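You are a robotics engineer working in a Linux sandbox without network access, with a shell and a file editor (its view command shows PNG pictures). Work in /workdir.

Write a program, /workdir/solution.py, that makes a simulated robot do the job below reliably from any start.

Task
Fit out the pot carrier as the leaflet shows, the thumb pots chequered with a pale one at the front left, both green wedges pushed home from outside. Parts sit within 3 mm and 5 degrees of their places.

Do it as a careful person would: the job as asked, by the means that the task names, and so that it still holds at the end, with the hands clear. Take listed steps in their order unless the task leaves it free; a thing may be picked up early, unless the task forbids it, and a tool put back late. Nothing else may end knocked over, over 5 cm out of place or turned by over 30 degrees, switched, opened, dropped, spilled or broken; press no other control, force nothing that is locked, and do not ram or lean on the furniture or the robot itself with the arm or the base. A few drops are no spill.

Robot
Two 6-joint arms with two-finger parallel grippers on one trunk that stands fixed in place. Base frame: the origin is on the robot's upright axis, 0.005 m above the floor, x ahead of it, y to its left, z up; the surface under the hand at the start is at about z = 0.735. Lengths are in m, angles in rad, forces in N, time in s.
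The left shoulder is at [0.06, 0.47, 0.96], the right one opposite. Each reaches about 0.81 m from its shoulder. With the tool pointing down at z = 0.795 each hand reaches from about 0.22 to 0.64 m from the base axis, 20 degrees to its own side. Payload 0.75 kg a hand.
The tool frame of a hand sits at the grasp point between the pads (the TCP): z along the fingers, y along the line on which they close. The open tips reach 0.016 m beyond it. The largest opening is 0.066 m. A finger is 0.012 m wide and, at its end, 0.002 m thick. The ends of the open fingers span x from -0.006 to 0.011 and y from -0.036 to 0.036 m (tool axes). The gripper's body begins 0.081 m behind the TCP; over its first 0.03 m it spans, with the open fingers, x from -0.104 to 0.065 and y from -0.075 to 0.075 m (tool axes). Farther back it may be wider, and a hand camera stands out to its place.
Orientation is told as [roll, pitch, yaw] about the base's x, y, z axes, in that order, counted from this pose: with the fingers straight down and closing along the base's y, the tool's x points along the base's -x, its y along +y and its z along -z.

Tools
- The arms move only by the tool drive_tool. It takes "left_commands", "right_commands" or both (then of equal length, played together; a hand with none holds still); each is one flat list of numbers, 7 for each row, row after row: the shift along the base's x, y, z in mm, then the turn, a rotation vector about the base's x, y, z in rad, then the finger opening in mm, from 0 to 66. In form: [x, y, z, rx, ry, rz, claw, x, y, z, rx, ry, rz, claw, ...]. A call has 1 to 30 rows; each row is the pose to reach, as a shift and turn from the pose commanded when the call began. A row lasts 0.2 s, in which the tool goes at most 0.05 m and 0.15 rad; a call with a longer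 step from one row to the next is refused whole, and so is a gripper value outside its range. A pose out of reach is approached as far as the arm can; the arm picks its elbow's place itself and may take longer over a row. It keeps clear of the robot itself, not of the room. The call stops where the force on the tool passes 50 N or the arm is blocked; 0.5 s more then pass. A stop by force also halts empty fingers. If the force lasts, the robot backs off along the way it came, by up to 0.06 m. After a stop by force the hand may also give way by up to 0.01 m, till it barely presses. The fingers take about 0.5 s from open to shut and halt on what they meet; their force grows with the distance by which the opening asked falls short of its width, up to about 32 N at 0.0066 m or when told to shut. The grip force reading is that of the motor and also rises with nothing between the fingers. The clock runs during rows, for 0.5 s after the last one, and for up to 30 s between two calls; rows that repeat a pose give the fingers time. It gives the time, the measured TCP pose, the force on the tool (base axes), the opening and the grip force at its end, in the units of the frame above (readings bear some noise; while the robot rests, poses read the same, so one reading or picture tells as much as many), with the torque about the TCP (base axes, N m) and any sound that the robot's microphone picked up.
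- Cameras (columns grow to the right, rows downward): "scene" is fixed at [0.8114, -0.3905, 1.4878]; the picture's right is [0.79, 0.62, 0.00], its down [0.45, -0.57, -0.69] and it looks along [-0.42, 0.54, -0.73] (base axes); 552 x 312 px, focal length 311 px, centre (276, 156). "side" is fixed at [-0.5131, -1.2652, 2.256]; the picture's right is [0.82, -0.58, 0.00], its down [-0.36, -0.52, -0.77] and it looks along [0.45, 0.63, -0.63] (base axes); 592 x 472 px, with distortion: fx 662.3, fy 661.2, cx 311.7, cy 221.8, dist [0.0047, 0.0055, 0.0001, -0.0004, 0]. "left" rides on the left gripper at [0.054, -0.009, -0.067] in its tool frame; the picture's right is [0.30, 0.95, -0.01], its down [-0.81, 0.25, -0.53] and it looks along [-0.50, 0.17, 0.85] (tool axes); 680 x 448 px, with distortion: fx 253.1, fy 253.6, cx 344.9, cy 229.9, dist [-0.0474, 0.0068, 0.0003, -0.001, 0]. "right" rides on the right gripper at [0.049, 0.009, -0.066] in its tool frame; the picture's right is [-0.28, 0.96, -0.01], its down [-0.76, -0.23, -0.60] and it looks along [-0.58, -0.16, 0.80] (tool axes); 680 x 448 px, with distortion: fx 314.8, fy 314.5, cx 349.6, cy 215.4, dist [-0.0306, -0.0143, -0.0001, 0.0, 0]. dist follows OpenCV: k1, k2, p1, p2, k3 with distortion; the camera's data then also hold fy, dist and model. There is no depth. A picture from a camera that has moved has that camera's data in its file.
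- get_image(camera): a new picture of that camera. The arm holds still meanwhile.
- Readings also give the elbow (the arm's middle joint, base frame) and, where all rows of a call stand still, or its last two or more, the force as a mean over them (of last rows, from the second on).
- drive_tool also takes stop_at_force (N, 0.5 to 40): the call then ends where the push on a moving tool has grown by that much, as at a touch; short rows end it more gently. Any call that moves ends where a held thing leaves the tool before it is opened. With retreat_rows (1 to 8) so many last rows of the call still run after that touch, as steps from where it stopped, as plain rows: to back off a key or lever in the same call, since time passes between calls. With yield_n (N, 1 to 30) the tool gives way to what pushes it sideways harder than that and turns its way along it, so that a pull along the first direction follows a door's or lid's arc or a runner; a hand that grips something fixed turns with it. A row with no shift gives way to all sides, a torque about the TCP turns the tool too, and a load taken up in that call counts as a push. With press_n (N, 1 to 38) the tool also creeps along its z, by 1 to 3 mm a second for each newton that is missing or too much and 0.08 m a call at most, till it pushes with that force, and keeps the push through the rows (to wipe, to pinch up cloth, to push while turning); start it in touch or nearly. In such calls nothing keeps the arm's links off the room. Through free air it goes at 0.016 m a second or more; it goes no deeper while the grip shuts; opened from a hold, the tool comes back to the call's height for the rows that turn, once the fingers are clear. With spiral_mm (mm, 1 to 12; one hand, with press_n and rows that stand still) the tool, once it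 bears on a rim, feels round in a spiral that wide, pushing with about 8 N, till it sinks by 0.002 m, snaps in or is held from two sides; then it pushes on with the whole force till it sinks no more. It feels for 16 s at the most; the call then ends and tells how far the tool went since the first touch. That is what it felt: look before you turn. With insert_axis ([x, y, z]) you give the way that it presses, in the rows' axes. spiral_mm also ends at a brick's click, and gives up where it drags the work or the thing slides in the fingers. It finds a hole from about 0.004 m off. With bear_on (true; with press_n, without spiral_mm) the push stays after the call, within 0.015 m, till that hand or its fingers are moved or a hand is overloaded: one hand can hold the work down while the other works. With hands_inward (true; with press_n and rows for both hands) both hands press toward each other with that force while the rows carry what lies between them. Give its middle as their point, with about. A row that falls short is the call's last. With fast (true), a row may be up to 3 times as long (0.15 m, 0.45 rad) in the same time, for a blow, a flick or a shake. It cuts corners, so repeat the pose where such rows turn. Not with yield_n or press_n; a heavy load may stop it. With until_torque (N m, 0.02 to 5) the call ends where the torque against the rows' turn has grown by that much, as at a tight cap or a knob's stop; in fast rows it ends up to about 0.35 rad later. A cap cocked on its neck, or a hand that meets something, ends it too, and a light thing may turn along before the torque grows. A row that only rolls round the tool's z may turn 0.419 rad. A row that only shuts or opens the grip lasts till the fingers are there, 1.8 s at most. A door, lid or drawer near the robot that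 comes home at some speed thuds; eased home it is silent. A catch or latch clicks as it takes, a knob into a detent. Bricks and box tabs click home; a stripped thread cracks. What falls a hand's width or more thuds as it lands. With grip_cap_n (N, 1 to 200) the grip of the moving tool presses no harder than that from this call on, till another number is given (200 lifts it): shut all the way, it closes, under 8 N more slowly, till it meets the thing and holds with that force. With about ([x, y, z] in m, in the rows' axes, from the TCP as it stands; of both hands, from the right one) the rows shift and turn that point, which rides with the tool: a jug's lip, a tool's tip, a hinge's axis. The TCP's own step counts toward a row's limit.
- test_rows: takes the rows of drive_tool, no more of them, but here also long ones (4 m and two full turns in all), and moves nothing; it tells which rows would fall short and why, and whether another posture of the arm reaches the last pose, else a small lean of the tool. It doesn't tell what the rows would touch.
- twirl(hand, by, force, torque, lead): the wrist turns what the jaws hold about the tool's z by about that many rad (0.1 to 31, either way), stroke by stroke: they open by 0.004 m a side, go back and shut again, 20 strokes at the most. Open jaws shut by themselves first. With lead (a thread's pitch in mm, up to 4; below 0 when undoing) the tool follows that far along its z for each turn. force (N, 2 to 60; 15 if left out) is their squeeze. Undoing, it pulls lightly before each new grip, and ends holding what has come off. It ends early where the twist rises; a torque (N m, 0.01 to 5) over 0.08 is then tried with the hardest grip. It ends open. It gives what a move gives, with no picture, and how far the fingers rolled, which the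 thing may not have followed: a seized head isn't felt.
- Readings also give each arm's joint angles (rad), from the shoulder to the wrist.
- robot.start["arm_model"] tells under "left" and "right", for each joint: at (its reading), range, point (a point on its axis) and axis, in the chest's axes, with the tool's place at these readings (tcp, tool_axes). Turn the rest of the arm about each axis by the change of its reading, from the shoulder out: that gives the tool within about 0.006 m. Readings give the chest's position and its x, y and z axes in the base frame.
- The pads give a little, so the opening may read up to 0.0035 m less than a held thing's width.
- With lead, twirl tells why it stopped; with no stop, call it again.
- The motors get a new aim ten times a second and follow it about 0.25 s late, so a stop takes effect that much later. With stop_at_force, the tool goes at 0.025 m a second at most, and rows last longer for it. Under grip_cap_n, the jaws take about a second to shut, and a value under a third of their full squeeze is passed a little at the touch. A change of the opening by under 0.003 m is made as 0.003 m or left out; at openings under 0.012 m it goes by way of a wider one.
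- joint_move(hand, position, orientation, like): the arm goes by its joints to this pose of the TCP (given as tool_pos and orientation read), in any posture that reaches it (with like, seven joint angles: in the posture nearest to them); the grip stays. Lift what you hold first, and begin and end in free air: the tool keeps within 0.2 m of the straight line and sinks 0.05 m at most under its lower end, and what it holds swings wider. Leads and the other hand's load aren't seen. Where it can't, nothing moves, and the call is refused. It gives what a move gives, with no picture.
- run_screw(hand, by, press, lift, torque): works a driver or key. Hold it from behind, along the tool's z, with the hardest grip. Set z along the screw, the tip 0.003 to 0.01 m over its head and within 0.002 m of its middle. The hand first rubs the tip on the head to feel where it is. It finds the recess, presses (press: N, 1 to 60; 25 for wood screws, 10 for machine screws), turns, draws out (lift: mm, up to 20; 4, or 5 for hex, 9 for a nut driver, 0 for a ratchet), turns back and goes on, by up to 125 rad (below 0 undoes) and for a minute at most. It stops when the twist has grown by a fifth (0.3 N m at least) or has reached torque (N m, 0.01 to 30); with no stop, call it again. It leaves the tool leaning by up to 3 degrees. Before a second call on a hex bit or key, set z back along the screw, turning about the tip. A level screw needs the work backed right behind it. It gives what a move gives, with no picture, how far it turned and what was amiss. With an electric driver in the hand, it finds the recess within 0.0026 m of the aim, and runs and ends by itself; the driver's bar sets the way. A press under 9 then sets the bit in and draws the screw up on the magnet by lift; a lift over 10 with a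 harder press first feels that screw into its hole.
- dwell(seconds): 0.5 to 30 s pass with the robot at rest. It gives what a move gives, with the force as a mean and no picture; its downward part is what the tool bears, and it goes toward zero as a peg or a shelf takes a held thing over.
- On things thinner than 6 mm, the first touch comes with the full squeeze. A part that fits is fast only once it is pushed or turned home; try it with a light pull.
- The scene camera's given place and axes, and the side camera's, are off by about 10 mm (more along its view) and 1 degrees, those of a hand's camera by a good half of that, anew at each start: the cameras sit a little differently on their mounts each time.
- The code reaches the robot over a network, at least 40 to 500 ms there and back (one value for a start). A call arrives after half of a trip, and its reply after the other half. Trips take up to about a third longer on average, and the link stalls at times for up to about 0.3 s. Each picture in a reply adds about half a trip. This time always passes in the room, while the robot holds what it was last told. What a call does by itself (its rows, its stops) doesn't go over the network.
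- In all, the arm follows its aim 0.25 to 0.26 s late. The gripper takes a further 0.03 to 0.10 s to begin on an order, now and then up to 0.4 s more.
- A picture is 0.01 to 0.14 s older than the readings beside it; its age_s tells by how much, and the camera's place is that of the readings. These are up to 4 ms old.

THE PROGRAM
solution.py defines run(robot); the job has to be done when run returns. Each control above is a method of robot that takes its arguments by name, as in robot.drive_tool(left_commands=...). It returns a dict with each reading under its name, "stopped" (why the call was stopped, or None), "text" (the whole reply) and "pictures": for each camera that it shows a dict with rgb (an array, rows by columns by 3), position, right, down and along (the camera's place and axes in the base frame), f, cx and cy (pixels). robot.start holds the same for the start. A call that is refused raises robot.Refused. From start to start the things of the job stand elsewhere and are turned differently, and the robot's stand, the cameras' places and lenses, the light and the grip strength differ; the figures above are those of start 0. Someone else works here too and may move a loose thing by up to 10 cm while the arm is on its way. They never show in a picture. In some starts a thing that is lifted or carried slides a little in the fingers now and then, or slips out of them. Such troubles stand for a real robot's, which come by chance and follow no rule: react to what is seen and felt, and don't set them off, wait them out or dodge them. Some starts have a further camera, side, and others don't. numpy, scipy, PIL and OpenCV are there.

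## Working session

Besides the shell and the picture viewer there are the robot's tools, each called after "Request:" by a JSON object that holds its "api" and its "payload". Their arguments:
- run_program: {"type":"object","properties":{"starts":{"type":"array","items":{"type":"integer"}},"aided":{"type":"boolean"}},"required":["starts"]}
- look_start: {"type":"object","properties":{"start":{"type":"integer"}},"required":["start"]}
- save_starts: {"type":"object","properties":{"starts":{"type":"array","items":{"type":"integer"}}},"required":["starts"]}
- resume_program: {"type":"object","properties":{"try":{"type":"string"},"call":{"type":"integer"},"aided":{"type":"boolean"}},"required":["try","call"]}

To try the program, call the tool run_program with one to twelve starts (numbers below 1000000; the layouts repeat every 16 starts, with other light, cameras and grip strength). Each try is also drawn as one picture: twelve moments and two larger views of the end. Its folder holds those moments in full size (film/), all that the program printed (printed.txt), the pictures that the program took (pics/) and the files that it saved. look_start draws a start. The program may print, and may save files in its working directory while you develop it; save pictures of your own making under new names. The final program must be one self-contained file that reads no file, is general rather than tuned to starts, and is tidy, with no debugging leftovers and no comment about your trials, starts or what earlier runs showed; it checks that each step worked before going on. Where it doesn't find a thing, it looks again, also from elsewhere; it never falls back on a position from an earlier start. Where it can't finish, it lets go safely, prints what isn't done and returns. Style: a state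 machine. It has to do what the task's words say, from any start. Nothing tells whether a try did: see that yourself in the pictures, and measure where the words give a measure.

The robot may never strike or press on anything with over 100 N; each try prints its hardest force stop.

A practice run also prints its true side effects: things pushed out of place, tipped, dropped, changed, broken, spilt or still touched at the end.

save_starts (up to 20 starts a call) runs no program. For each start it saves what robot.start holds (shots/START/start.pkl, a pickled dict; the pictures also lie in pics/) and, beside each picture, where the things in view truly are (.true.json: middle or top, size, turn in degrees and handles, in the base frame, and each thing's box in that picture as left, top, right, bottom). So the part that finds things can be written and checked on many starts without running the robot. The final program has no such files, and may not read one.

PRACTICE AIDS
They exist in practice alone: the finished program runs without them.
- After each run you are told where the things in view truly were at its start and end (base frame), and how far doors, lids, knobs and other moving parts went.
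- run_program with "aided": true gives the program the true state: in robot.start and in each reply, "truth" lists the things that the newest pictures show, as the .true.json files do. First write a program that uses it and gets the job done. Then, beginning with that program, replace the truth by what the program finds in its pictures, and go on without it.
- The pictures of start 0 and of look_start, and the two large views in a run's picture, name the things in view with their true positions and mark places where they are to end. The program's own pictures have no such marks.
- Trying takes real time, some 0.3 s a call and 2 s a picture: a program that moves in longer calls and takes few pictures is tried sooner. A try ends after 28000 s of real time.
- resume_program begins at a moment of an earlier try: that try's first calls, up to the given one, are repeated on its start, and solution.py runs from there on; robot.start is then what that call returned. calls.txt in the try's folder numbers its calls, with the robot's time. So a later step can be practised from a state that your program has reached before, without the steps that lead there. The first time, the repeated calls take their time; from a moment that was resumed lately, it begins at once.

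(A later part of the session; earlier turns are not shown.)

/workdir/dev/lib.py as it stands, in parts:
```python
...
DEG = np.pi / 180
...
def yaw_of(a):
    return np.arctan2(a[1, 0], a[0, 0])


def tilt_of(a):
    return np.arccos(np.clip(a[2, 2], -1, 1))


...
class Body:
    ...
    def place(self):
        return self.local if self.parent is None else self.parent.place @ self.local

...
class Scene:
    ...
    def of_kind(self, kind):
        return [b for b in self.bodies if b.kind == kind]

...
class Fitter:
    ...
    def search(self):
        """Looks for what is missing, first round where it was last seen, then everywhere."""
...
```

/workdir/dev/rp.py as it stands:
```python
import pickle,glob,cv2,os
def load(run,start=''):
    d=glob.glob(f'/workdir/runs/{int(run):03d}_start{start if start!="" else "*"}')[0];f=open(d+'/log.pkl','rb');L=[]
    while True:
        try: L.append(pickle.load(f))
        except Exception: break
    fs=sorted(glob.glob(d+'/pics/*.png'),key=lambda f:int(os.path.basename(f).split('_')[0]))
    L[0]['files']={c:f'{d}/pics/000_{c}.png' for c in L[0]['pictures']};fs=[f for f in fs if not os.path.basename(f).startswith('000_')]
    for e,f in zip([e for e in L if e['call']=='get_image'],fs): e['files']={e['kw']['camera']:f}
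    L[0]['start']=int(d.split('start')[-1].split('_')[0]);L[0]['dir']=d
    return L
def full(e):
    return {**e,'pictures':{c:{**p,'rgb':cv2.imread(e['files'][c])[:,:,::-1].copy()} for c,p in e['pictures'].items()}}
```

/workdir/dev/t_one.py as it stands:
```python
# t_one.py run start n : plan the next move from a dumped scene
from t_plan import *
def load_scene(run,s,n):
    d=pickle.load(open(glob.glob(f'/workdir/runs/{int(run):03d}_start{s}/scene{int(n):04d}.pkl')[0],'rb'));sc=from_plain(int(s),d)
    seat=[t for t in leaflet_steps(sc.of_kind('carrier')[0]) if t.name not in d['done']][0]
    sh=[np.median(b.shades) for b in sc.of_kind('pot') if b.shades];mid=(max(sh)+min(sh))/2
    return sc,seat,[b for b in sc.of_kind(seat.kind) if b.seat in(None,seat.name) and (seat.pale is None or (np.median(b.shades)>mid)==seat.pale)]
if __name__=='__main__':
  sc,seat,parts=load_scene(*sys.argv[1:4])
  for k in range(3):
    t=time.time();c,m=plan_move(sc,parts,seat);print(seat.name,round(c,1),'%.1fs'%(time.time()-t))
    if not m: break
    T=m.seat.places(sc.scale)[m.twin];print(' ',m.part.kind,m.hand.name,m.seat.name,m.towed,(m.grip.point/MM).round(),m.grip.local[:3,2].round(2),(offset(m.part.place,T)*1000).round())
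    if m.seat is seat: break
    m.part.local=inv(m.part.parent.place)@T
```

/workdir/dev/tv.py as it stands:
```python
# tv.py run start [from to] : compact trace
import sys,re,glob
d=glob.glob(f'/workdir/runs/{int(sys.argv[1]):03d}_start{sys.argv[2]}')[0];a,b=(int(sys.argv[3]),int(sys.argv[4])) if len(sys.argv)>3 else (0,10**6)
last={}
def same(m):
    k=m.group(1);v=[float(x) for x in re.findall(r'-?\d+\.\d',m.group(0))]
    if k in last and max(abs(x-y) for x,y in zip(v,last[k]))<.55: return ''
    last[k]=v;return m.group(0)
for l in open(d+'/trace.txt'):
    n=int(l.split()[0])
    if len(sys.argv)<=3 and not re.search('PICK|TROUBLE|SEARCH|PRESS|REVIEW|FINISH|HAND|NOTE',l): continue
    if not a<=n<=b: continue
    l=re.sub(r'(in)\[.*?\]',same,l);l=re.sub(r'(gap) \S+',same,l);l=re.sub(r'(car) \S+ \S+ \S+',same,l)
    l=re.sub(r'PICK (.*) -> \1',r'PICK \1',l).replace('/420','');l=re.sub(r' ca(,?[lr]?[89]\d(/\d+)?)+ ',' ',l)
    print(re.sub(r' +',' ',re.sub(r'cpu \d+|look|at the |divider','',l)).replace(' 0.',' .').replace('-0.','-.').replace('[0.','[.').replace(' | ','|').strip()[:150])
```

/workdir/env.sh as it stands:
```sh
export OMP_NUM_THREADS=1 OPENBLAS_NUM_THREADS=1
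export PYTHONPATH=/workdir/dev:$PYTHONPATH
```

View /workdir/v/a.png

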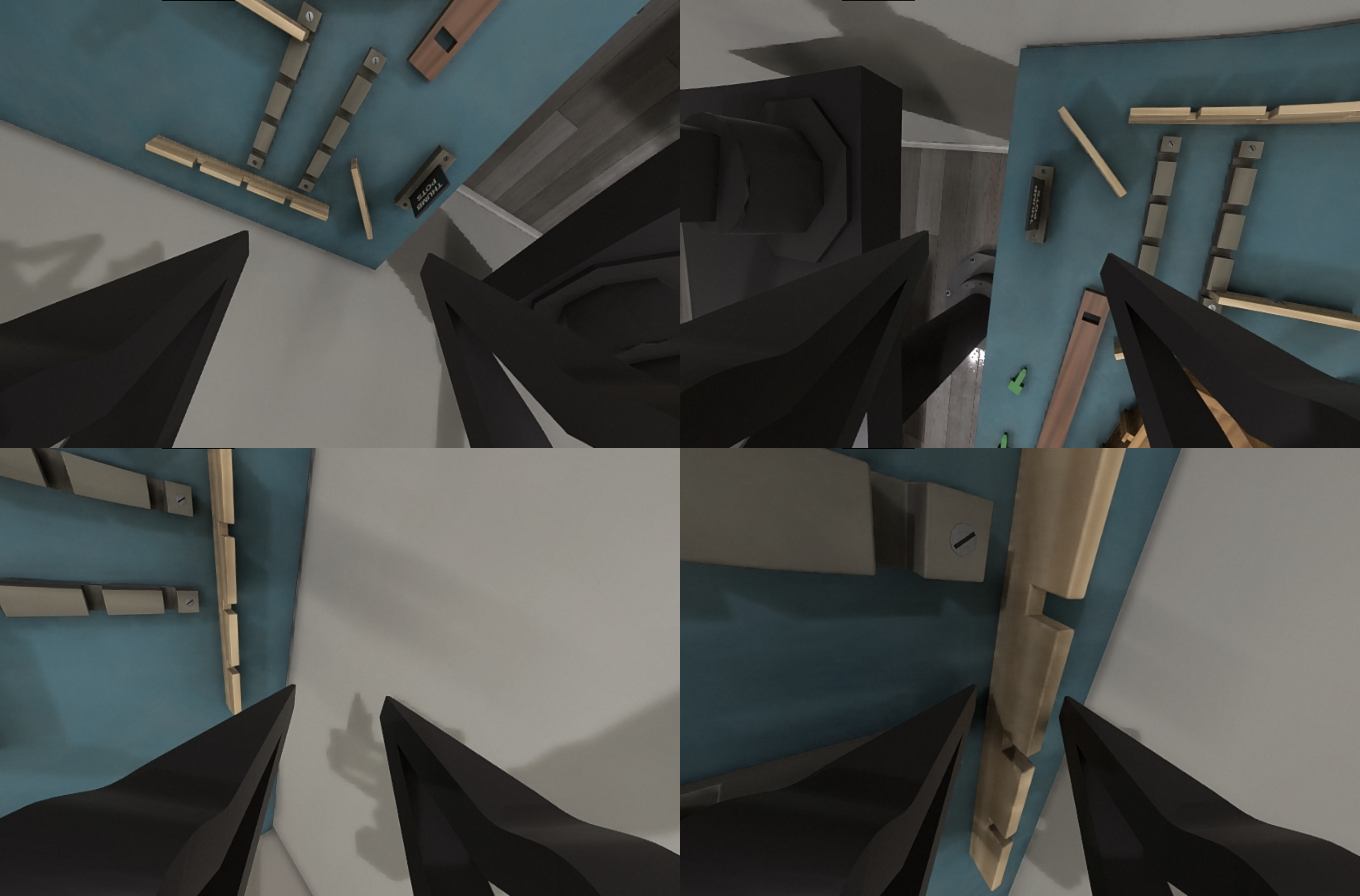

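```bash
cd /workdir && . env.sh && cat > dev/slack.py <<'E'
import sys,re,glob
for d in sorted(sum([glob.glob(f'/workdir/runs/{int(r):03d}_start*') for r in sys.argv[1:]],[])):
    L=open(d+'/trace.txt').read().split('\n');p=None
    for i,l in enumerate(L):
        if ' PICK ' in l: p=l
        if ' LIFT' in l and p and 'slack 0' not in p and 'slack -0' not in p:
            nx=[x for x in L[i:i+8] if 'in[' in x]
            print(d[-2:],re.sub(r'PICK |-> .*? (left|right) at| cpu.*|at the |divider','',p),re.search(r'in\[.*gap \S+',nx[0]).group(0) if nx else L[i+1])
E
python3 dev/slack.py 12 13
```

```text
32 453 pale pot 3 front  [ 0.41  -0.045  0.735] x 0 tilt 30 slack -10 open 66 in[1.5 -0.4 2.4 | 2.7 -0.4 -3.6] gap 40.3
32 531 dark pot 1 back  [ 0.406 -0.125  0.735] x 0 tilt 30 slack 10 open 66 in[0.6 0.0 -0.6 | 0.8 -0.2 3.1] gap 41.0
35 141 right short   [0.35  0.593 0.736] x -42 tilt 10 slack 10 open 34 in[-1.7 0.0 0.9 | 0.6 0.4 0.2] gap 6.9
39 22 long   [0.496 0.37  0.75 ] x 19 tilt 0 slack 7 open 33 in[-1.8 0.0 -0.1 | 0.2 -0.2 -0.1] gap 6.2
33 125 left short   [0.653 0.49  0.736] x -25 tilt 20 slack -10 open 33 in[1.8 -0.0 -2.0 | -0.5 0.4 -0.4] gap 6.5
33 487 pale pot 2 back  [ 0.479 -0.074  0.736] x 0 tilt 30 slack -10 open 64 in[-0.8 0.3 -0.3 | 1.9 -0.3 -2.3] gap 37.7
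33 609 pale pot 4 back  [ 0.645 -0.009  0.735] x 0 tilt 60 slack -36 open 66 in[-0.2 -0.4 -1.0 | -27.0 -0.4 -16.1] gap 54.1
36 462 pale pot 2 back  [ 0.46  -0.023  0.738] x 0 tilt 20 slack -20 open 64 in[-4.2 0.5 2.4 | -2.9 1.4 -8.4] gap 39.8
36 638 pale pot 4 back  [ 0.62  -0.018  0.738] x 0 tilt 50 slack -10 open 66 in[2.8 -0.2 -0.2 | 4.6 0.2 -4.4] gap 40.2
36 701 pale pot 4 back  [0.552 0.04  0.746] x 0 tilt 30 slack 7 open 65 in[-1.6 0.4 1.2 | -3.2 -0.5 5.2] gap 40.0
36 967 pale pot 1 front  [0.508 0.226 0.746] x 0 tilt 20 slack -7 open 51 in[-0.4 -0.0 -0.4 | -1.8 -0.2 -5.8] gap 40.7
37 67 middle short   [0.544 0.516 0.744] x -26 tilt 10 slack -10 open 34 in[-0.6 0.6 0.2 | -5.4 0.2 -0.7] gap 7.0
37 282 left short   [0.696 0.362 0.745] x -26 tilt 20 slack -10 open 34 in[-0.5 0.0 -0.5 | -0.4 0.3 -0.2] gap 6.7
37 1122 dark pot 4 front  [0.494 0.026 0.753] x 0 tilt 40 slack 7 open 52 in[-0.4 0.0 -0.5 | 3.3 1.0 4.6] gap 41.1
38 1002 right wedge  [0.331 0.003 0.745] x -15 tilt 40 slack -10 open 45 in[4.2 -0.0 1.2 | -0.8 -2.0 1.0] gap 18.1
44 22 long   [0.435 0.409 0.752] x 42 tilt 0 slack 7 open 34 in[-1.8 -0.1 -0.1 | -1.2 -0.1 -0.1] gap 6.9
44 449 dark pot 2 front  [0.45  0.004 0.749] x 0 tilt 30 slack 10 open 66 in[0.0 -0.0 -1.7 | -3.2 0.1 5.9] gap 41.3
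44 525 dark pot 4 front  [ 0.666 -0.119  0.749] x 0 tilt 50 slack -10 open 66 in[2.3 -0.5 0.8 | 6.1 -0.2 -5.6] gap 41.3
```

```bash
cd /workdir && . env.sh && cd dev && python3 tv.py 13 33 609 660; ls ../runs/013_start33/scene06*
```

```text
609 r po85 [3.2 -.3 .8|-.2 -.2 -.2]
609 CHOOSE
609 PICK pale pot 4 back -> table right at [ .645 -.009 .735] x 0 tilt 60 slack -36 open 66
612 r tool[-124.0 .6 -71.8|.1 .2 -.8]
614 r po90 tool[-39.1 10.1 -90.4|12.5 22.0 11.9]
615 GRIP
616 r po81 tool[-14.0 -.6 -14.4|.0 1.8 .4]
618 r po80 tool[-16.0 .4 -11.6|-.1 .9 -.1]
620 r po79/407 tool[3.5 1.1 -.5|-.4 .8 .3]
622 r po81/374 tool[-1.0 -.1 .4|.1 -.3 .1]
623 LIFT
625 r po72/414 [151.3 -326.9 45.8|-1.0 -.6 -1.9] in[-.2 -.4 -1.0|-27.0 -.4 -16.1] gap 54.1
625 CARRY
625 TROUBLE there is no place to set the pot down
625 RECOVER
627 moved po [ . 1. -.2] [ .2 -.7 .9]
627 r po79/411 [154.5 -324.5 185.3|-.8 -2.2 -.3] in[.4 -.1 -1.6|-27.9 -1.0 -16.2] car 547.8 155.2 -91.7
627 CARRY
627 TROUBLE there is no place to set the pot down
627 RECOVER
628 r po77/401 [154.7 -324.4 186.0|-.8 -2.2 -.2]
628 CARRY
628 TROUBLE there is no place to set the pot down
628 RECOVER
629 r po78/401 [154.7 -324.4 186.0|-.8 -2.2 -.2]
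629 CARRY
629 TROUBLE there is no place to set the pot down
629 RECOVER
630 r po78/401 [154.7 -324.4 186.0|-.8 -2.2 -.2]
630 CARRY
630 TROUBLE there is no place to set the pot down
630 RECOVER
635 CHOOSE
635 SEARCH
637 r
639 r
641 r
643 r
643 CHOOSE
643 NOTE skip pale pot 4 back
643 CHOOSE
643 PICK dark pot 1 back left at [ .396 -.003 .735] x 0 tilt 10 slack 0 open 65
646 l po88 tool[-19.1 -8.1 -122.0|2.2 .8 -.4]
647 GRIP
648 l po85 tool[-3.9 -3.9 -32.9|.2 .1 .6]
650 l po84 tool[-3.7 -2.2 -20.2|.5 -.2 .4]
652 l po81 tool[.9 -1.4 3.9|.7 .1 -.2]
654 l po81 tool[-.6 .5 1.5|.2 -.3 -.1]
655 LIFT
657 l po79 [-253.5 173.7 31.0|.6 -.1 -19.8] in[1.5 .1 .1|.6 .4 -1.1] gap 37.7
657 CARRY
660 l po81 [-12.0 -25.5 162.4|1.0 .4 -.1]
../runs/013_start33/scene0609.pkl
../runs/013_start33/scene0625.pkl
../runs/013_start33/scene0627.pkl
../runs/013_start33/scene0628.pkl
../runs/013_start33/scene0629.pkl
../runs/013_start33/scene0630.pkl
../runs/013_start33/scene0635.pkl
../runs/013_start33/scene0643.pkl
../runs/013_start33/scene0676.pkl
```

```bash
cd /workdir && . env.sh && cd dev && python3 - <<'E'
from t_one import *
for n in (609,643):
    sc,seat,parts=load_scene(13,33,n)
    print(seat.name,len(parts))
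    for b in sc.of_kind('pot'): print(b.place[:3,3].round(3),round(yaw_of(b.place)/DEG),round(tilt_of(b.place)/DEG),np.round(np.median(b.shades),2),len(b.shades),b.seat)
E
python3 ov.py 13 33 630,637,639,643 1 2; cat ../src/e_search.py
```

```text
pale pot 4 at the back 1
[0.578 0.185 0.743] 88 0 0.36 8 pale pot 2 at the back
[0.518 0.125 0.743] 88 0 0.39 6 pale pot 3 at the front
[ 0.396 -0.003  0.735] 67 0 -0.55 7 None
[ 0.474 -0.168  0.735] 89 0 -0.56 6 None
[ 0.645 -0.009  0.735] 93 0 0.23 7 None
[ 0.597 -0.2    0.736] 180 0 -0.54 6 None
[ 0.34  -0.082  0.736] 76 0 -0.59 5 None
[0.519 0.245 0.743] -92 0 0.28 5 pale pot 1 at the front
pale pot 4 at the back 1
[0.578 0.185 0.743] 89 0 0.36 8 pale pot 2 at the back
[0.518 0.126 0.743] 88 0 0.39 6 pale pot 3 at the front
[ 0.396 -0.003  0.735] 67 0 -0.55 7 None
[ 0.473 -0.168  0.735] 89 0 -0.56 6 None
[ 0.597 -0.199  0.736] 180 0 -0.54 6 None
[ 0.34  -0.082  0.735] 76 0 -0.59 5 None
[0.519 0.245 0.743] -93 0 0.28 5 pale pot 1 at the front
[ 0.648 -0.004  0.735] 59 0 0.35 4 None


# ---------------------------------------------------------------- finding parts on the table

STUFF = {"carrier": "wood", "handle": "wood", "wedge": "green"}
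COUNTS = {"handle": 1, "long divider": 1, "pot": 8, "short divider": 3, "sign": 1, "wedge": 2}
PERIODS = {"pot": np.pi / 2, "wedge": 2 * np.pi}
SLATS = ("long divider", "short divider", "sign")
AT_REST = {kind: doubt((2.5, 2.5, 3), (2, 1.5, 3)) if kind in SLATS
           else doubt((2.5, 2.5, 0.3), (0.3, 0.3, 4)) for kind in SOLIDS}


def covered(picture, shapes):
    """Which pixels these shapes, given in the camera's axes, cover."""
    mask = np.zeros(picture.size[::-1], np.uint8)
    for shape in shapes:
        for piece in shape.solid.pieces:
            points = apply(shape.place, piece * shape.scale)
            points = np.linspace(points[:, None], points, 5).reshape(-1, 3)
            points = points[points[:, 2] > 0.3 * np.linalg.norm(points, axis=1)]
            if len(points) > 2:
                outline = cv2.convexHull(np.round(picture.project(points)).astype(np.int32))
                cv2.fillConvexPoly(mask, outline, 1)
    return cv2.dilate(mask, np.ones((5, 5))) > 0


class Search:
    """Looks through pictures for a kind of part, at every spot and turn on the table."""

    def __init__(self, scene, pictures, kind, rest, blur):
        self.scene, self.pictures, self.kind, self.blur = scene, pictures, kind, blur
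        self.solid, self.cell = SOLIDS[kind], 1.3 * blur * MM
        corners = self.solid.corners @ rest.T * scene.scale
        middle = (corners.min(0) + corners.max(0)) / 2
        self.lying = pose((-middle[0], -middle[1], -corners[:, 2].min()), rest)
        self.radius = np.linalg.norm((corners - middle)[:, :2], axis=1).max()
        self.breadth = np.ptp(corners[:, :2], axis=0).min()
        self._choose_edges()

    def _choose_edges(self):
        """Takes points on the edges that show from most sides, and points just within."""
        solid = self.solid
        eyes = [rot_z(a) @ (0.2, 0, 0.35) for a in np.arange(8) * np.pi / 4 + 0.3]
        lifted = solid.points + solid.outward * 0.1 * MM
        shown = np.mean([solid.hit(eye, lifted) > 1 for eye in apply(inv(self.lying), eyes)], 0)
        chosen = np.flatnonzero((shown > 0.6) & ~solid.hollow)
        ways = np.abs(solid.along[chosen]).argmax(1)
        chosen = chosen[np.argsort(solid.rank[chosen] * np.bincount(ways)[ways] ** 0.3)[:240]]
        chosen = np.random.default_rng(0).permutation(chosen)[:60]
        points = solid.points[chosen] * self.scene.scale
        self.points = apply(self.lying, points)
        self.ahead = apply(self.lying, points + solid.along[chosen] * MM)
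        self.within = apply(self.lying, points - solid.outward[chosen] * 2.7 * MM)[:24]

    def _filled(self, spots, height):
        """Whether the pictures leave room for the part's colour at this height over each spot."""
        points = np.dstack([spots, np.full(spots.shape[:2], self.scene.table_z + height)])
        votes = np.zeros(spots.shape[:2])
        for picture in self.pictures:
            pixels = picture.pixels(points)
            stuff = cv2.dilate(picture.stuff[STUFF.get(self.kind, "any")], np.ones((5, 5)))
            vote = np.where(picture.explained, 0, stuff / 85 - 2).astype(np.float32)
            near = np.linalg.norm(points - picture.camera[:3, 3], axis=2) < 0.6
            votes += picture.sample(vote, pixels) * picture.inside(pixels) * near
        on_table = self.scene.ground.in_the_open(spots, 0.025 + self.breadth / 2)
        return np.where(on_table, np.sign(np.round(votes)), -1)

    def _roomy_places(self, period):
        """Rows of x, y and turn at which the part would lie within its colour."""
        spots = np.stack(np.mgrid[0.15:0.85:self.cell, -0.42:0.72:self.cell], -1)
        levels, level_of = np.unique(np.round(self.within[:, 2] / 0.006), return_inverse=True)
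        rim = int(self.radius / self.cell) + 2
        filled = np.array([np.pad(self._filled(spots, self.within[level_of == k, 2].mean()), rim)
                           for k in range(len(levels))], np.int8)
        rows, columns = spots.shape[:2]
        places, fills = [], []
        for yaw in np.arange(0, period, min(1.2 * self.cell / self.radius, 0.14)):
            cells = np.round((self.within @ rot_z(yaw).T)[:, :2] / self.cell).astype(int) + rim
            fill = sum(filled[k, i:i + rows, j:j + columns] for k, (i, j) in zip(level_of, cells))
            roomy = fill > 0.55 * len(cells)
            places.append(np.c_[spots[roomy], np.full(roomy.sum(), yaw)])
            fills.append(fill[roomy])
        return np.concatenate(places)[np.argsort(-np.concatenate(fills), kind="stable")[:150000]]

    def _edge_scores(self, places, count):
        turns = Rotation.from_rotvec(places[:, 2:] * UP).as_matrix().transpose(0, 2, 1)
        feet = np.c_[places[:, :2], np.full(len(places), self.scene.table_z)]
        total, weight = np.zeros(len(places)), np.zeros(len(places))
        for picture in self.pictures:
            near = (picture.inside(picture.pixels(feet), -20)
                    & (np.linalg.norm(feet - picture.camera[:3, 3], axis=1) < 0.55))
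            axes = (turns[near] @ picture.camera[:3, :3]).astype(np.float32)
            origins = apply(inv(picture.camera), feet[near]).astype(np.float32)[:, None]
            pixels, ahead = (picture.project(p[:count].astype(np.float32) @ axes + origins)
                             for p in (self.points, self.ahead))
            column, row = np.clip(pixels + 0.5, 0, picture.size - 1).astype(int).transpose(2, 0, 1)
            shown = picture.inside(pixels) & ~picture.explained[row, column]
            bins = bin_of((ahead - pixels)[..., ::-1] * (-1, 1))
            total[near] += (picture.edge_maps(self.blur / 2)[bins, row, column] * shown).sum(1)
            weight[near] += shown.sum(1)
        return total / 255 / (weight + 0.6 * count)

    def best(self, number, period):
        """The likeliest poses, no two of them alike."""
        places = self._roomy_places(period)
        for count, kept in ((16, 6000), (60, 2000)):
            if len(places):
                scores = np.concatenate([self._edge_scores(places[k:k + 5000], count)
                                         for k in range(0, len(places), 5000)])
                places = places[np.argsort(-scores)[:min(kept, (scores > 0.1).sum())]]
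        found = []
        while len(places) and len(found) < number:
            x, y, yaw = places[0]
            found.append(flat_pose(x, y, self.scene.table_z, yaw) @ self.lying)
            apart = (np.hypot(places[:, 0] - x, places[:, 1] - y)
                     + self.radius * np.abs(wrap(places[:, 2] - yaw, period)))
            places = places[apart > 5 * self.cell]
        return found


def explain(scene, picture, but=()):
    picture.explained = covered(picture, [shape for shape, _ in scene.screens(picture, but)])


def find_carrier(scene, pictures):
    """Finds the carrier picture by picture, as the arms' errors aren't known yet."""
    spread, found = with_scale(doubt((8, 8, 10), 2.3), 0.02), []
    on_holder = SOLIDS["carrier"].points[:, 1] < -68 * MM
    front = np.zeros(3)
    for picture in pictures:
        explain(scene, picture)
        for place in Search(scene, [picture], "carrier", np.eye(3), 6).best(3, np.pi):
            fit = scene.edge_fit(picture, "carrier", place).solve(spread)
            if fit.share > 0.72 and fit.count > 250:
                place = nudged(place, fit.step[:6])
                found.append((fit.share, picture, place))
                for way in (place, place @ HALF_TURN):
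                    holder = scene.edge_fit(picture, "carrier", way, usable=on_holder)
                    front -= way[:3, 1] * holder.count * (holder.solve(SETTLING).share - 0.5)
                break
    if not found:
        return None
    found.sort(key=lambda f: -f[0])
    place = found[0][2] @ (HALF_TURN if found[0][2][:3, 1] @ front > 0 else np.eye(4))
    carrier = scene.add("carrier", flat_pose(*place[:2, 3], scene.table_z, yaw_of(place)),
                        doubt((25, 25, 0.05), (0.02, 0.02, 5)))
    surest = [picture for _, picture, _ in found]
    for picture in surest + [p for p in pictures if p not in surest]:
        scene.recall(picture)
        picture.hand.calibrations += bool(scene.see([picture], carrier, least=0.7))
    return carrier


def support(scene, pictures, kind, place, but=()):
    """The share of a supposed part's edges that the three best pictures of it show."""
    spread = in_own_axes(doubt((2, 2, 1.5), (0.7, 0.7, 2)), place)
    near = sorted(pictures, key=lambda p: np.linalg.norm((p.camera - place)[:3, 3]))
    fits = [scene.edge_fit(p, kind, place, but) for p in near
            if p.inside(p.pixels(place[:3, 3]), -60)]
    fits = [f.solve(with_scale(spread, 0.003)) for f in sorted(fits, key=lambda f: -f.count)[:3]]
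    return mean_of(fits, lambda fit: fit.share, 12)


def refind_carrier(scene, pictures, carrier):
    """Finds the carrier after it was moved, with all that it holds; whether it showed."""
    load = [body for body in scene.bodies if carrier in (body, body.parent)]
    for picture in pictures:
        scene.recall(picture)
        explain(scene, picture, load)
    best, most = None, 0.62
    for place in Search(scene, pictures, "carrier", np.eye(3), 3).best(8, np.pi):
        place = place @ (HALF_TURN if place[:3, 0] @ carrier.place[:3, 0] < 0 else np.eye(4))
        with scene.supposing(carrier, place):
            share = support(scene, pictures, "carrier", place, [carrier])
        if share > most:
            best, most = place, share
    if best is None:
        return False
    scene.put(carrier, scene.table, best, doubt((3, 3, 0.05), (0.02, 0.02, 2)))
    for picture in pictures:
        scene.recall(picture)
        scene.see([picture], carrier, least=0.62)
    return True


def is_vacant(scene, kind, place):
    shape = Shape(SOLIDS[kind], place, scene.scale)
    core = apply(place, (shape.solid.points - shape.solid.outward * 2.4 * MM)[::7] * scene.scale)
    return (all(np.mean(other.solid.depth(other.own(core)) > 0) < 0.1 for other in scene.shapes())
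            and all(np.linalg.norm(scene.shape(twin).middle - shape.middle) > 0.016
                    for twin in scene.of_kind(kind)))


def find_parts(scene, pictures, kind, number, rests):
    """Adds up to that many parts of a kind, lying in one of the given ways, and returns them."""
    for picture in pictures:
        scene.recall(picture)
        explain(scene, picture)
    places = [place for rest, period in rests
              for place in Search(scene, pictures, kind, rest, 2.4).best(5 + 3 * number, period)]
    if kind == "pot":
        places += [place @ QUARTER_TURN for place in places]
    shares = [support(scene, pictures, kind, place) for place in places]
    found = []
    for k in np.argsort(shares)[::-1]:
        if shares[k] > 0.58 and len(found) < number and is_vacant(scene, kind, places[k]):
            found.append(scene.add(kind, places[k], in_own_axes(AT_REST[kind], places[k])))
    for picture in pictures:
        scene.recall(picture)
        for body in found:
            if scene.see([picture], body, least=0.65) and kind == "pot":
                scene.study_pot(picture, body)
    return found
```

View /workdir/v/a.png

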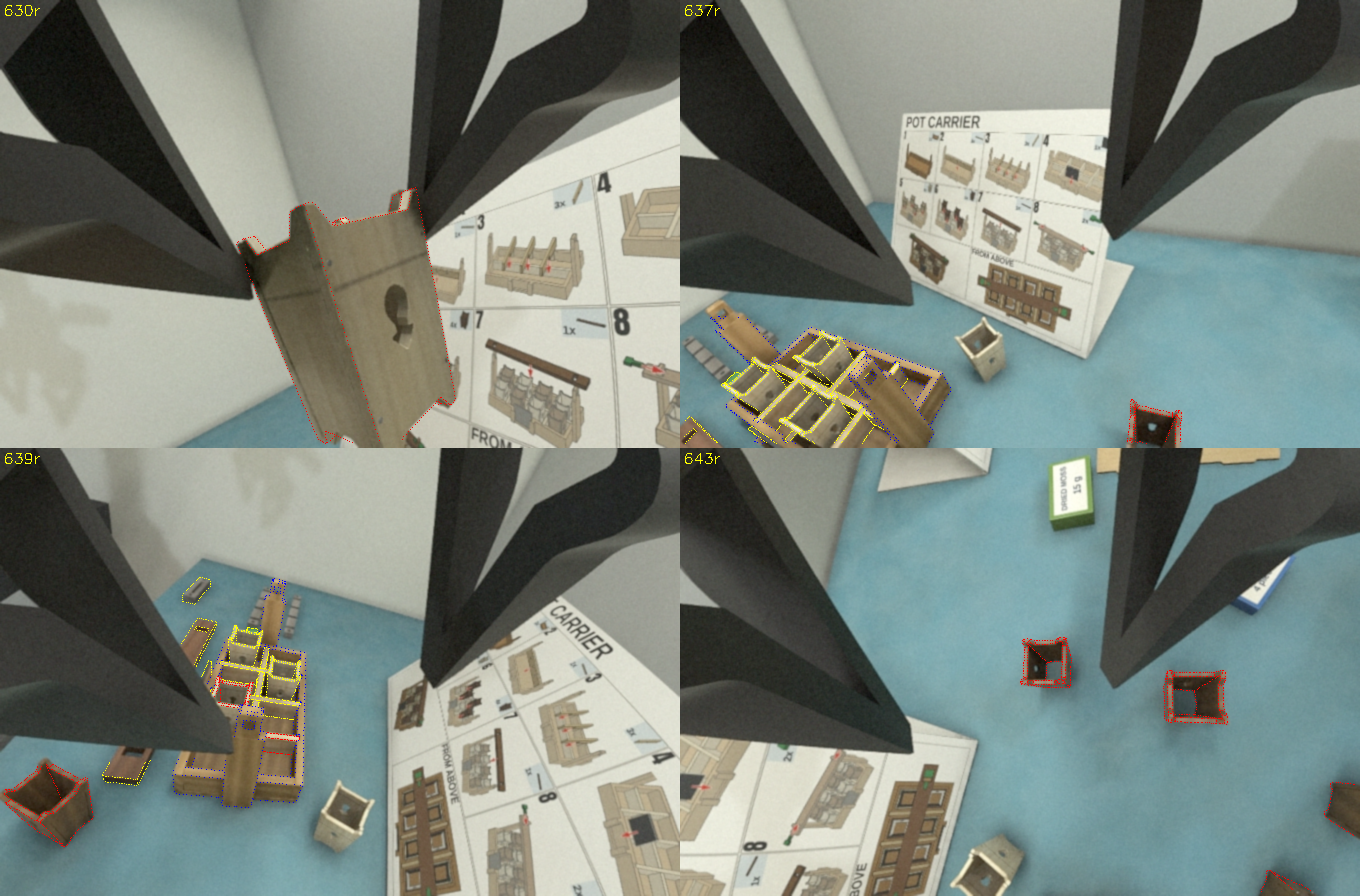

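```bash
cd /workdir && . env.sh && cd dev && python3 tv.py 13 33 925 1075
```

```text
925 moved we [-. -. -.5] [ .2 1.8 -.3]
925 l wer89/66,l93/269 [-21.8 -1.1 .6|-.1 -.1 -.4] in[-.0 -.2 2.5|.1 -2.4 .6] gap 18.0 car 548.1 155.1 -91.8
928 moved we [ .6 -.1 .1] [ .1 .1 -.6]
928 l wer80/76,l93/219 [-6.4 .2 .5|.4 .7 -.1] in[.3 -.2 2.7|.2 -3.1 .6]
931 l wel88/239,r86/74 [-.0 -.5 .2|.3 .1 -.2]
931 RELEASE
934 CHECK
936 l wel91/249,r83/81 [-.1 -.7 -.0|.7 -.6 .7]
936 CHOOSE
936 PICK right wedge -> table left at [.363 .197 .735] x -15 tilt 10 slack 0 open 45
940 l we95/208 tool[-30.9 -2.6 -179.1|.9 -1.1 .3]
941 GRIP
942 l we86/359 tool[-1.3 -.8 -31.3|.4 -.2 .3]
944 l we84/391 tool[-1.0 -2.2 1.1|.3 .1 .2]
946 l we87/390 tool[-.3 -.9 .8|.2 -.3 .2]
947 LIFT
949 l we79/338 [153.5 -126.1 35.9|.0 -1.4 -59.8] in[.3 -.1 -.4|-.0 1.1 .9]
949 CARRY
951 moved we [-.5 .3 -3.3] [.6 3.9 .5]
951 l we80/328 [-1.8 6.0 170.2|.6 4.4 .2] in[.8 -.2 1.8|.5 -2.8 .3]
951 CARRY
953 l we83/330 [2.9 -1.2 172.8|.1 .0 .4]
955 l we83/330 [2.0 -.9 18.4|.0 .2 -.2]
955 SET_DOWN
957 l we82/330 [.4 -2.1 4.5|-.0 .2 -.2]
959 l we86/329 [-.5 1.6 -.1|-.1 .1 -.3]
959 RELEASE
962 CHECK
963 l we92/347 [-1.1 3.3 1.2|.1 -.2 .6]
963 CHOOSE
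963 PICK right wedge right at [ .378 -.003 .737] x -15 tilt 40 slack 0 open 45
967 r we96/161 tool[100.7 1.7 -130.8|.5 .6 1.6]
968 GRIP
969 r we98/292 tool[13.6 -4.9 -26.6|.0 -.6 .4]
971 r we96/322 tool[17.2 -2.4 -17.8|.3 .2 .2]
973 r we93/322 tool[16.9 -1.3 -17.5|.1 .4 -.1]
975 r we93/332 tool[.5 -2.4 .1|-.0 .1 .4]
977 r we94/332 tool[.6 -1.1 .0|-.3 .2 .3]
978 LIFT
980 r we96/276 [-33.8 163.7 -89.1|-1.0 .9 46.8] in[.3 .3 -.6|-1.6 -1.1 -.5]
980 CARRY
982 moved we [-.2 .9 -3. ] [4.6 1.9 .8]
982 r we95/267 [-43.3 1.0 46.9|5.7 1.6 1.4] in[-1.4 .4 1.4|2.5 -3.0 1.9]
982 CARRY
984 r we97/269 [-45.3 -.5 50.9|-.3 .1 -.2]
988 r wer95/270,l90/138 [-47.6 -.6 13.5|-.4 .3 .1]
988 ENTER
991 r wer99/271,l93/84 [-30.7 .3 .6|.3 -.1 .1]
994 r wer96/270,l92/81 [-29.4 -.6 .6|.2 -.4 .0]
994 FEED
997 r wer93/271,l95/76 [-26.5 -2.2 .6|.6 -.1 -.7] in[-1.3 .4 1.4|2.6 -2.2 1.8] car 548.5 155.7 -91.7
1000 r wer93/271,l89/83 [-28.4 1.9 2.2|.5 -.1 -.8]
1003 moved ca [-2.2 1.4 .1] [-. -. .6]
1003 r wer93/271,l91/78 [-27.0 .1 .8|.2 -.1 -2.1] car 550.1 158.1 -91.0
1006 r wer94/269,l90/82 [-28.1 2.4 .8|.1 -.2 .5] in[-1.3 .4 1.3|2.7 -1.6 1.8]
1009 moved ca [-2.4 2. .1] [ . -. .4]
1009 r wer92/269,l93/80 [-26.7 .9 .7|.5 -.2 -.4] car 551.8 160.7 -90.4
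1012 r wer94/269,l94/80 [-28.0 2.1 .7|.8 -.0 .1]
1015 moved ca [-2.2 1.5 -.1] [-. . .5]
1015 r wer88/269,l94/80 [-26.7 1.1 .7|.8 -.1 -.5] in[-1.2 .4 1.2|2.8 -.9 1.8] car 553.3 162.6 -89.8
1018 r wer94/270,l93/87 [-28.9 1.6 2.5|.1 -.2 -.8]
1021 moved ca [-2.7 1.5 -.1] [-. . .7]
1021 moved we [-.7 -.5 -.4] [-2. -.8 -.1]
1021 r wel92/80,r95/270 [-27.3 .9 1.0|.0 -3.7 -1.7] in[-1.9 .4 1.1|2.7 2.5 1.5] car 555.1 165.4 -89.0
1024 r wer98/267,l89/82 [-28.1 1.8 1.3|1.0 -1.0 .9]
1024 TROUBLE the wedge won't go in
1024 RECOVER
1028 r we97/266 [-49.8 12.6 49.3|1.0 -2.1 1.5] in[-2.0 .4 1.1|2.8 3.2 1.7]
1028 CARRY
1028 NOTE aside
1031 r we96/267 [-10.8 5.9 171.9|1.4 1.6 4.2]
1033 moved we [ 1.1 .1 -2.2] [ .1 -2. -.1]
1033 r we95/262 [-3.6 .8 15.2|.8 -1.2 1.1] in[-3.1 .1 3.8|2.8 5.4 2.0]
1033 SET_DOWN
1035 r we97/250 [-3.4 -1.9 2.6|-.3 .5 .2]
1037 r we97/250 [-.3 2.2 -.0|.2 -.2 -.0]
1037 RELEASE
1040 CHECK
1041 r we99/250 [1.0 1.5 .2|-.2 -.7 -.3]
1041 CHOOSE
1041 PICK right wedge -> table left at [.555 .166 .736] x -128 tilt 10 slack 0 open 45
1045 l tool[-5.2 -3.8 -31.2|1.7 .3 -.6]
1046 GRIP
1047 l tool[-5.4 -.9 -28.1|.4 -.1 -.0]
1049 l tool[.2 -1.1 -.4|.5 .0 -.2]
1050 TOW
1052 l [-26.7 -6.2 -.0|-.0 -.0 6.5] car 560.0 163.1 -90.4
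1054 l [-21.9 .5 -.0|-.0 -.0 4.1] car 566.1 157.3 -92.9
1056 l [-10.8 5.5 -.0|-.0 -.0 1.6] car 569.6 145.5 -95.3
1061 l [-10.3 4.7 -.0|-.0 -.0 1.8] car 568.8 145.1 -95.1
1061 CHOOSE
1061 PICK right wedge right at [ .541 -.059 .736] x -15 tilt 40 slack 0 open 45
1065 r we99/165 tool[107.9 .9 -127.0|1.2 -2.5 -.7]
1066 GRIP
1067 r we91/322 tool[14.2 .5 -24.2|.4 -.3 -.5]
1069 r we89/332 tool[-2.2 1.7 -.5|.3 -.2 -.4]
1071 r we90/332 tool[-2.2 1.4 -.3|.2 -.3 -.7]
1072 LIFT
1074 r we94/280 [-78.5 7.7 -87.2|.5 1.0 -84.5] in[2.2 .4 -1.0|-.4 -1.7 -1.0]
1074 CARRY
```

```bash
cd /workdir && . env.sh && cd dev && cat ov.py | head -30; python3 ov.py 13 33 1008,1009,1014,1015 3 2 wedge
```

```text
# ov.py run start n[p][,n...] [zoom] [cols] [kind]: pictures with the believed edges; with kind, cropped round the nearest such body
from tr import *
import rp
def snaps(L):
    f=open(L[0]['dir']+'/snaps.pkl','rb');S={}
    while True:
        try: s=pickle.load(f);S[s['n']]=s
        except Exception: return S
if __name__=='__main__':
  L=rp.load(sys.argv[1],sys.argv[2]);S=snaps(L);ims=[];z=float(sys.argv[4]) if len(sys.argv)>4 else 1
  for a in sys.argv[3].split(','):
    n=min(S,key=lambda k:abs(k-int(a.rstrip('p'))));e=[e for e in L if e['n']==n][0];c=e['kw']['camera'];p=Picture(rp.full(e)['pictures'][c]);s=S[n];F=[]
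    sh=[Shape(SOLIDS[k],inv(s['camera'])@T,s['scale']) for k,T,_ in s['bodies']];fi=[(x,0) for T,g in s['hands'].values() for x in finger_shapes(inv(s['camera'])@T,g)]
    for (k,T,seen),me in zip(s['bodies'],sh):
        if a[-1]!='p': F.append((EdgeFit(p,SOLIDS[k],me.place,s['scale'],[(x,0) for x in sh if x is not me]+fi),(0,0,255) if k=='carrier' else (255,0,0) if seen else (255,255,0)))
    im=draw(p,F,z)
    if len(sys.argv)>6:
        me=min([x for x,b in zip(sh,s['bodies']) if b[0].startswith(sys.argv[6])],key=lambda x:min(np.linalg.norm(x.middle-(inv(s['camera'])@T)[:3,3]) for T,g in s['hands'].values()))
        u=(p.size-p.project(me.middle))*z;x,y=np.clip(u-(170,150),0,np.array(im.shape[1::-1])-(340,300)).astype(int);im=im[y:y+300,x:x+340].copy()
    cv2.putText(im,str(n)+c[0],(3,15),0,.5,(255,255,0));ims.append(im)
  grid(ims,int(sys.argv[5]) if len(sys.argv)>5 else 2)
```

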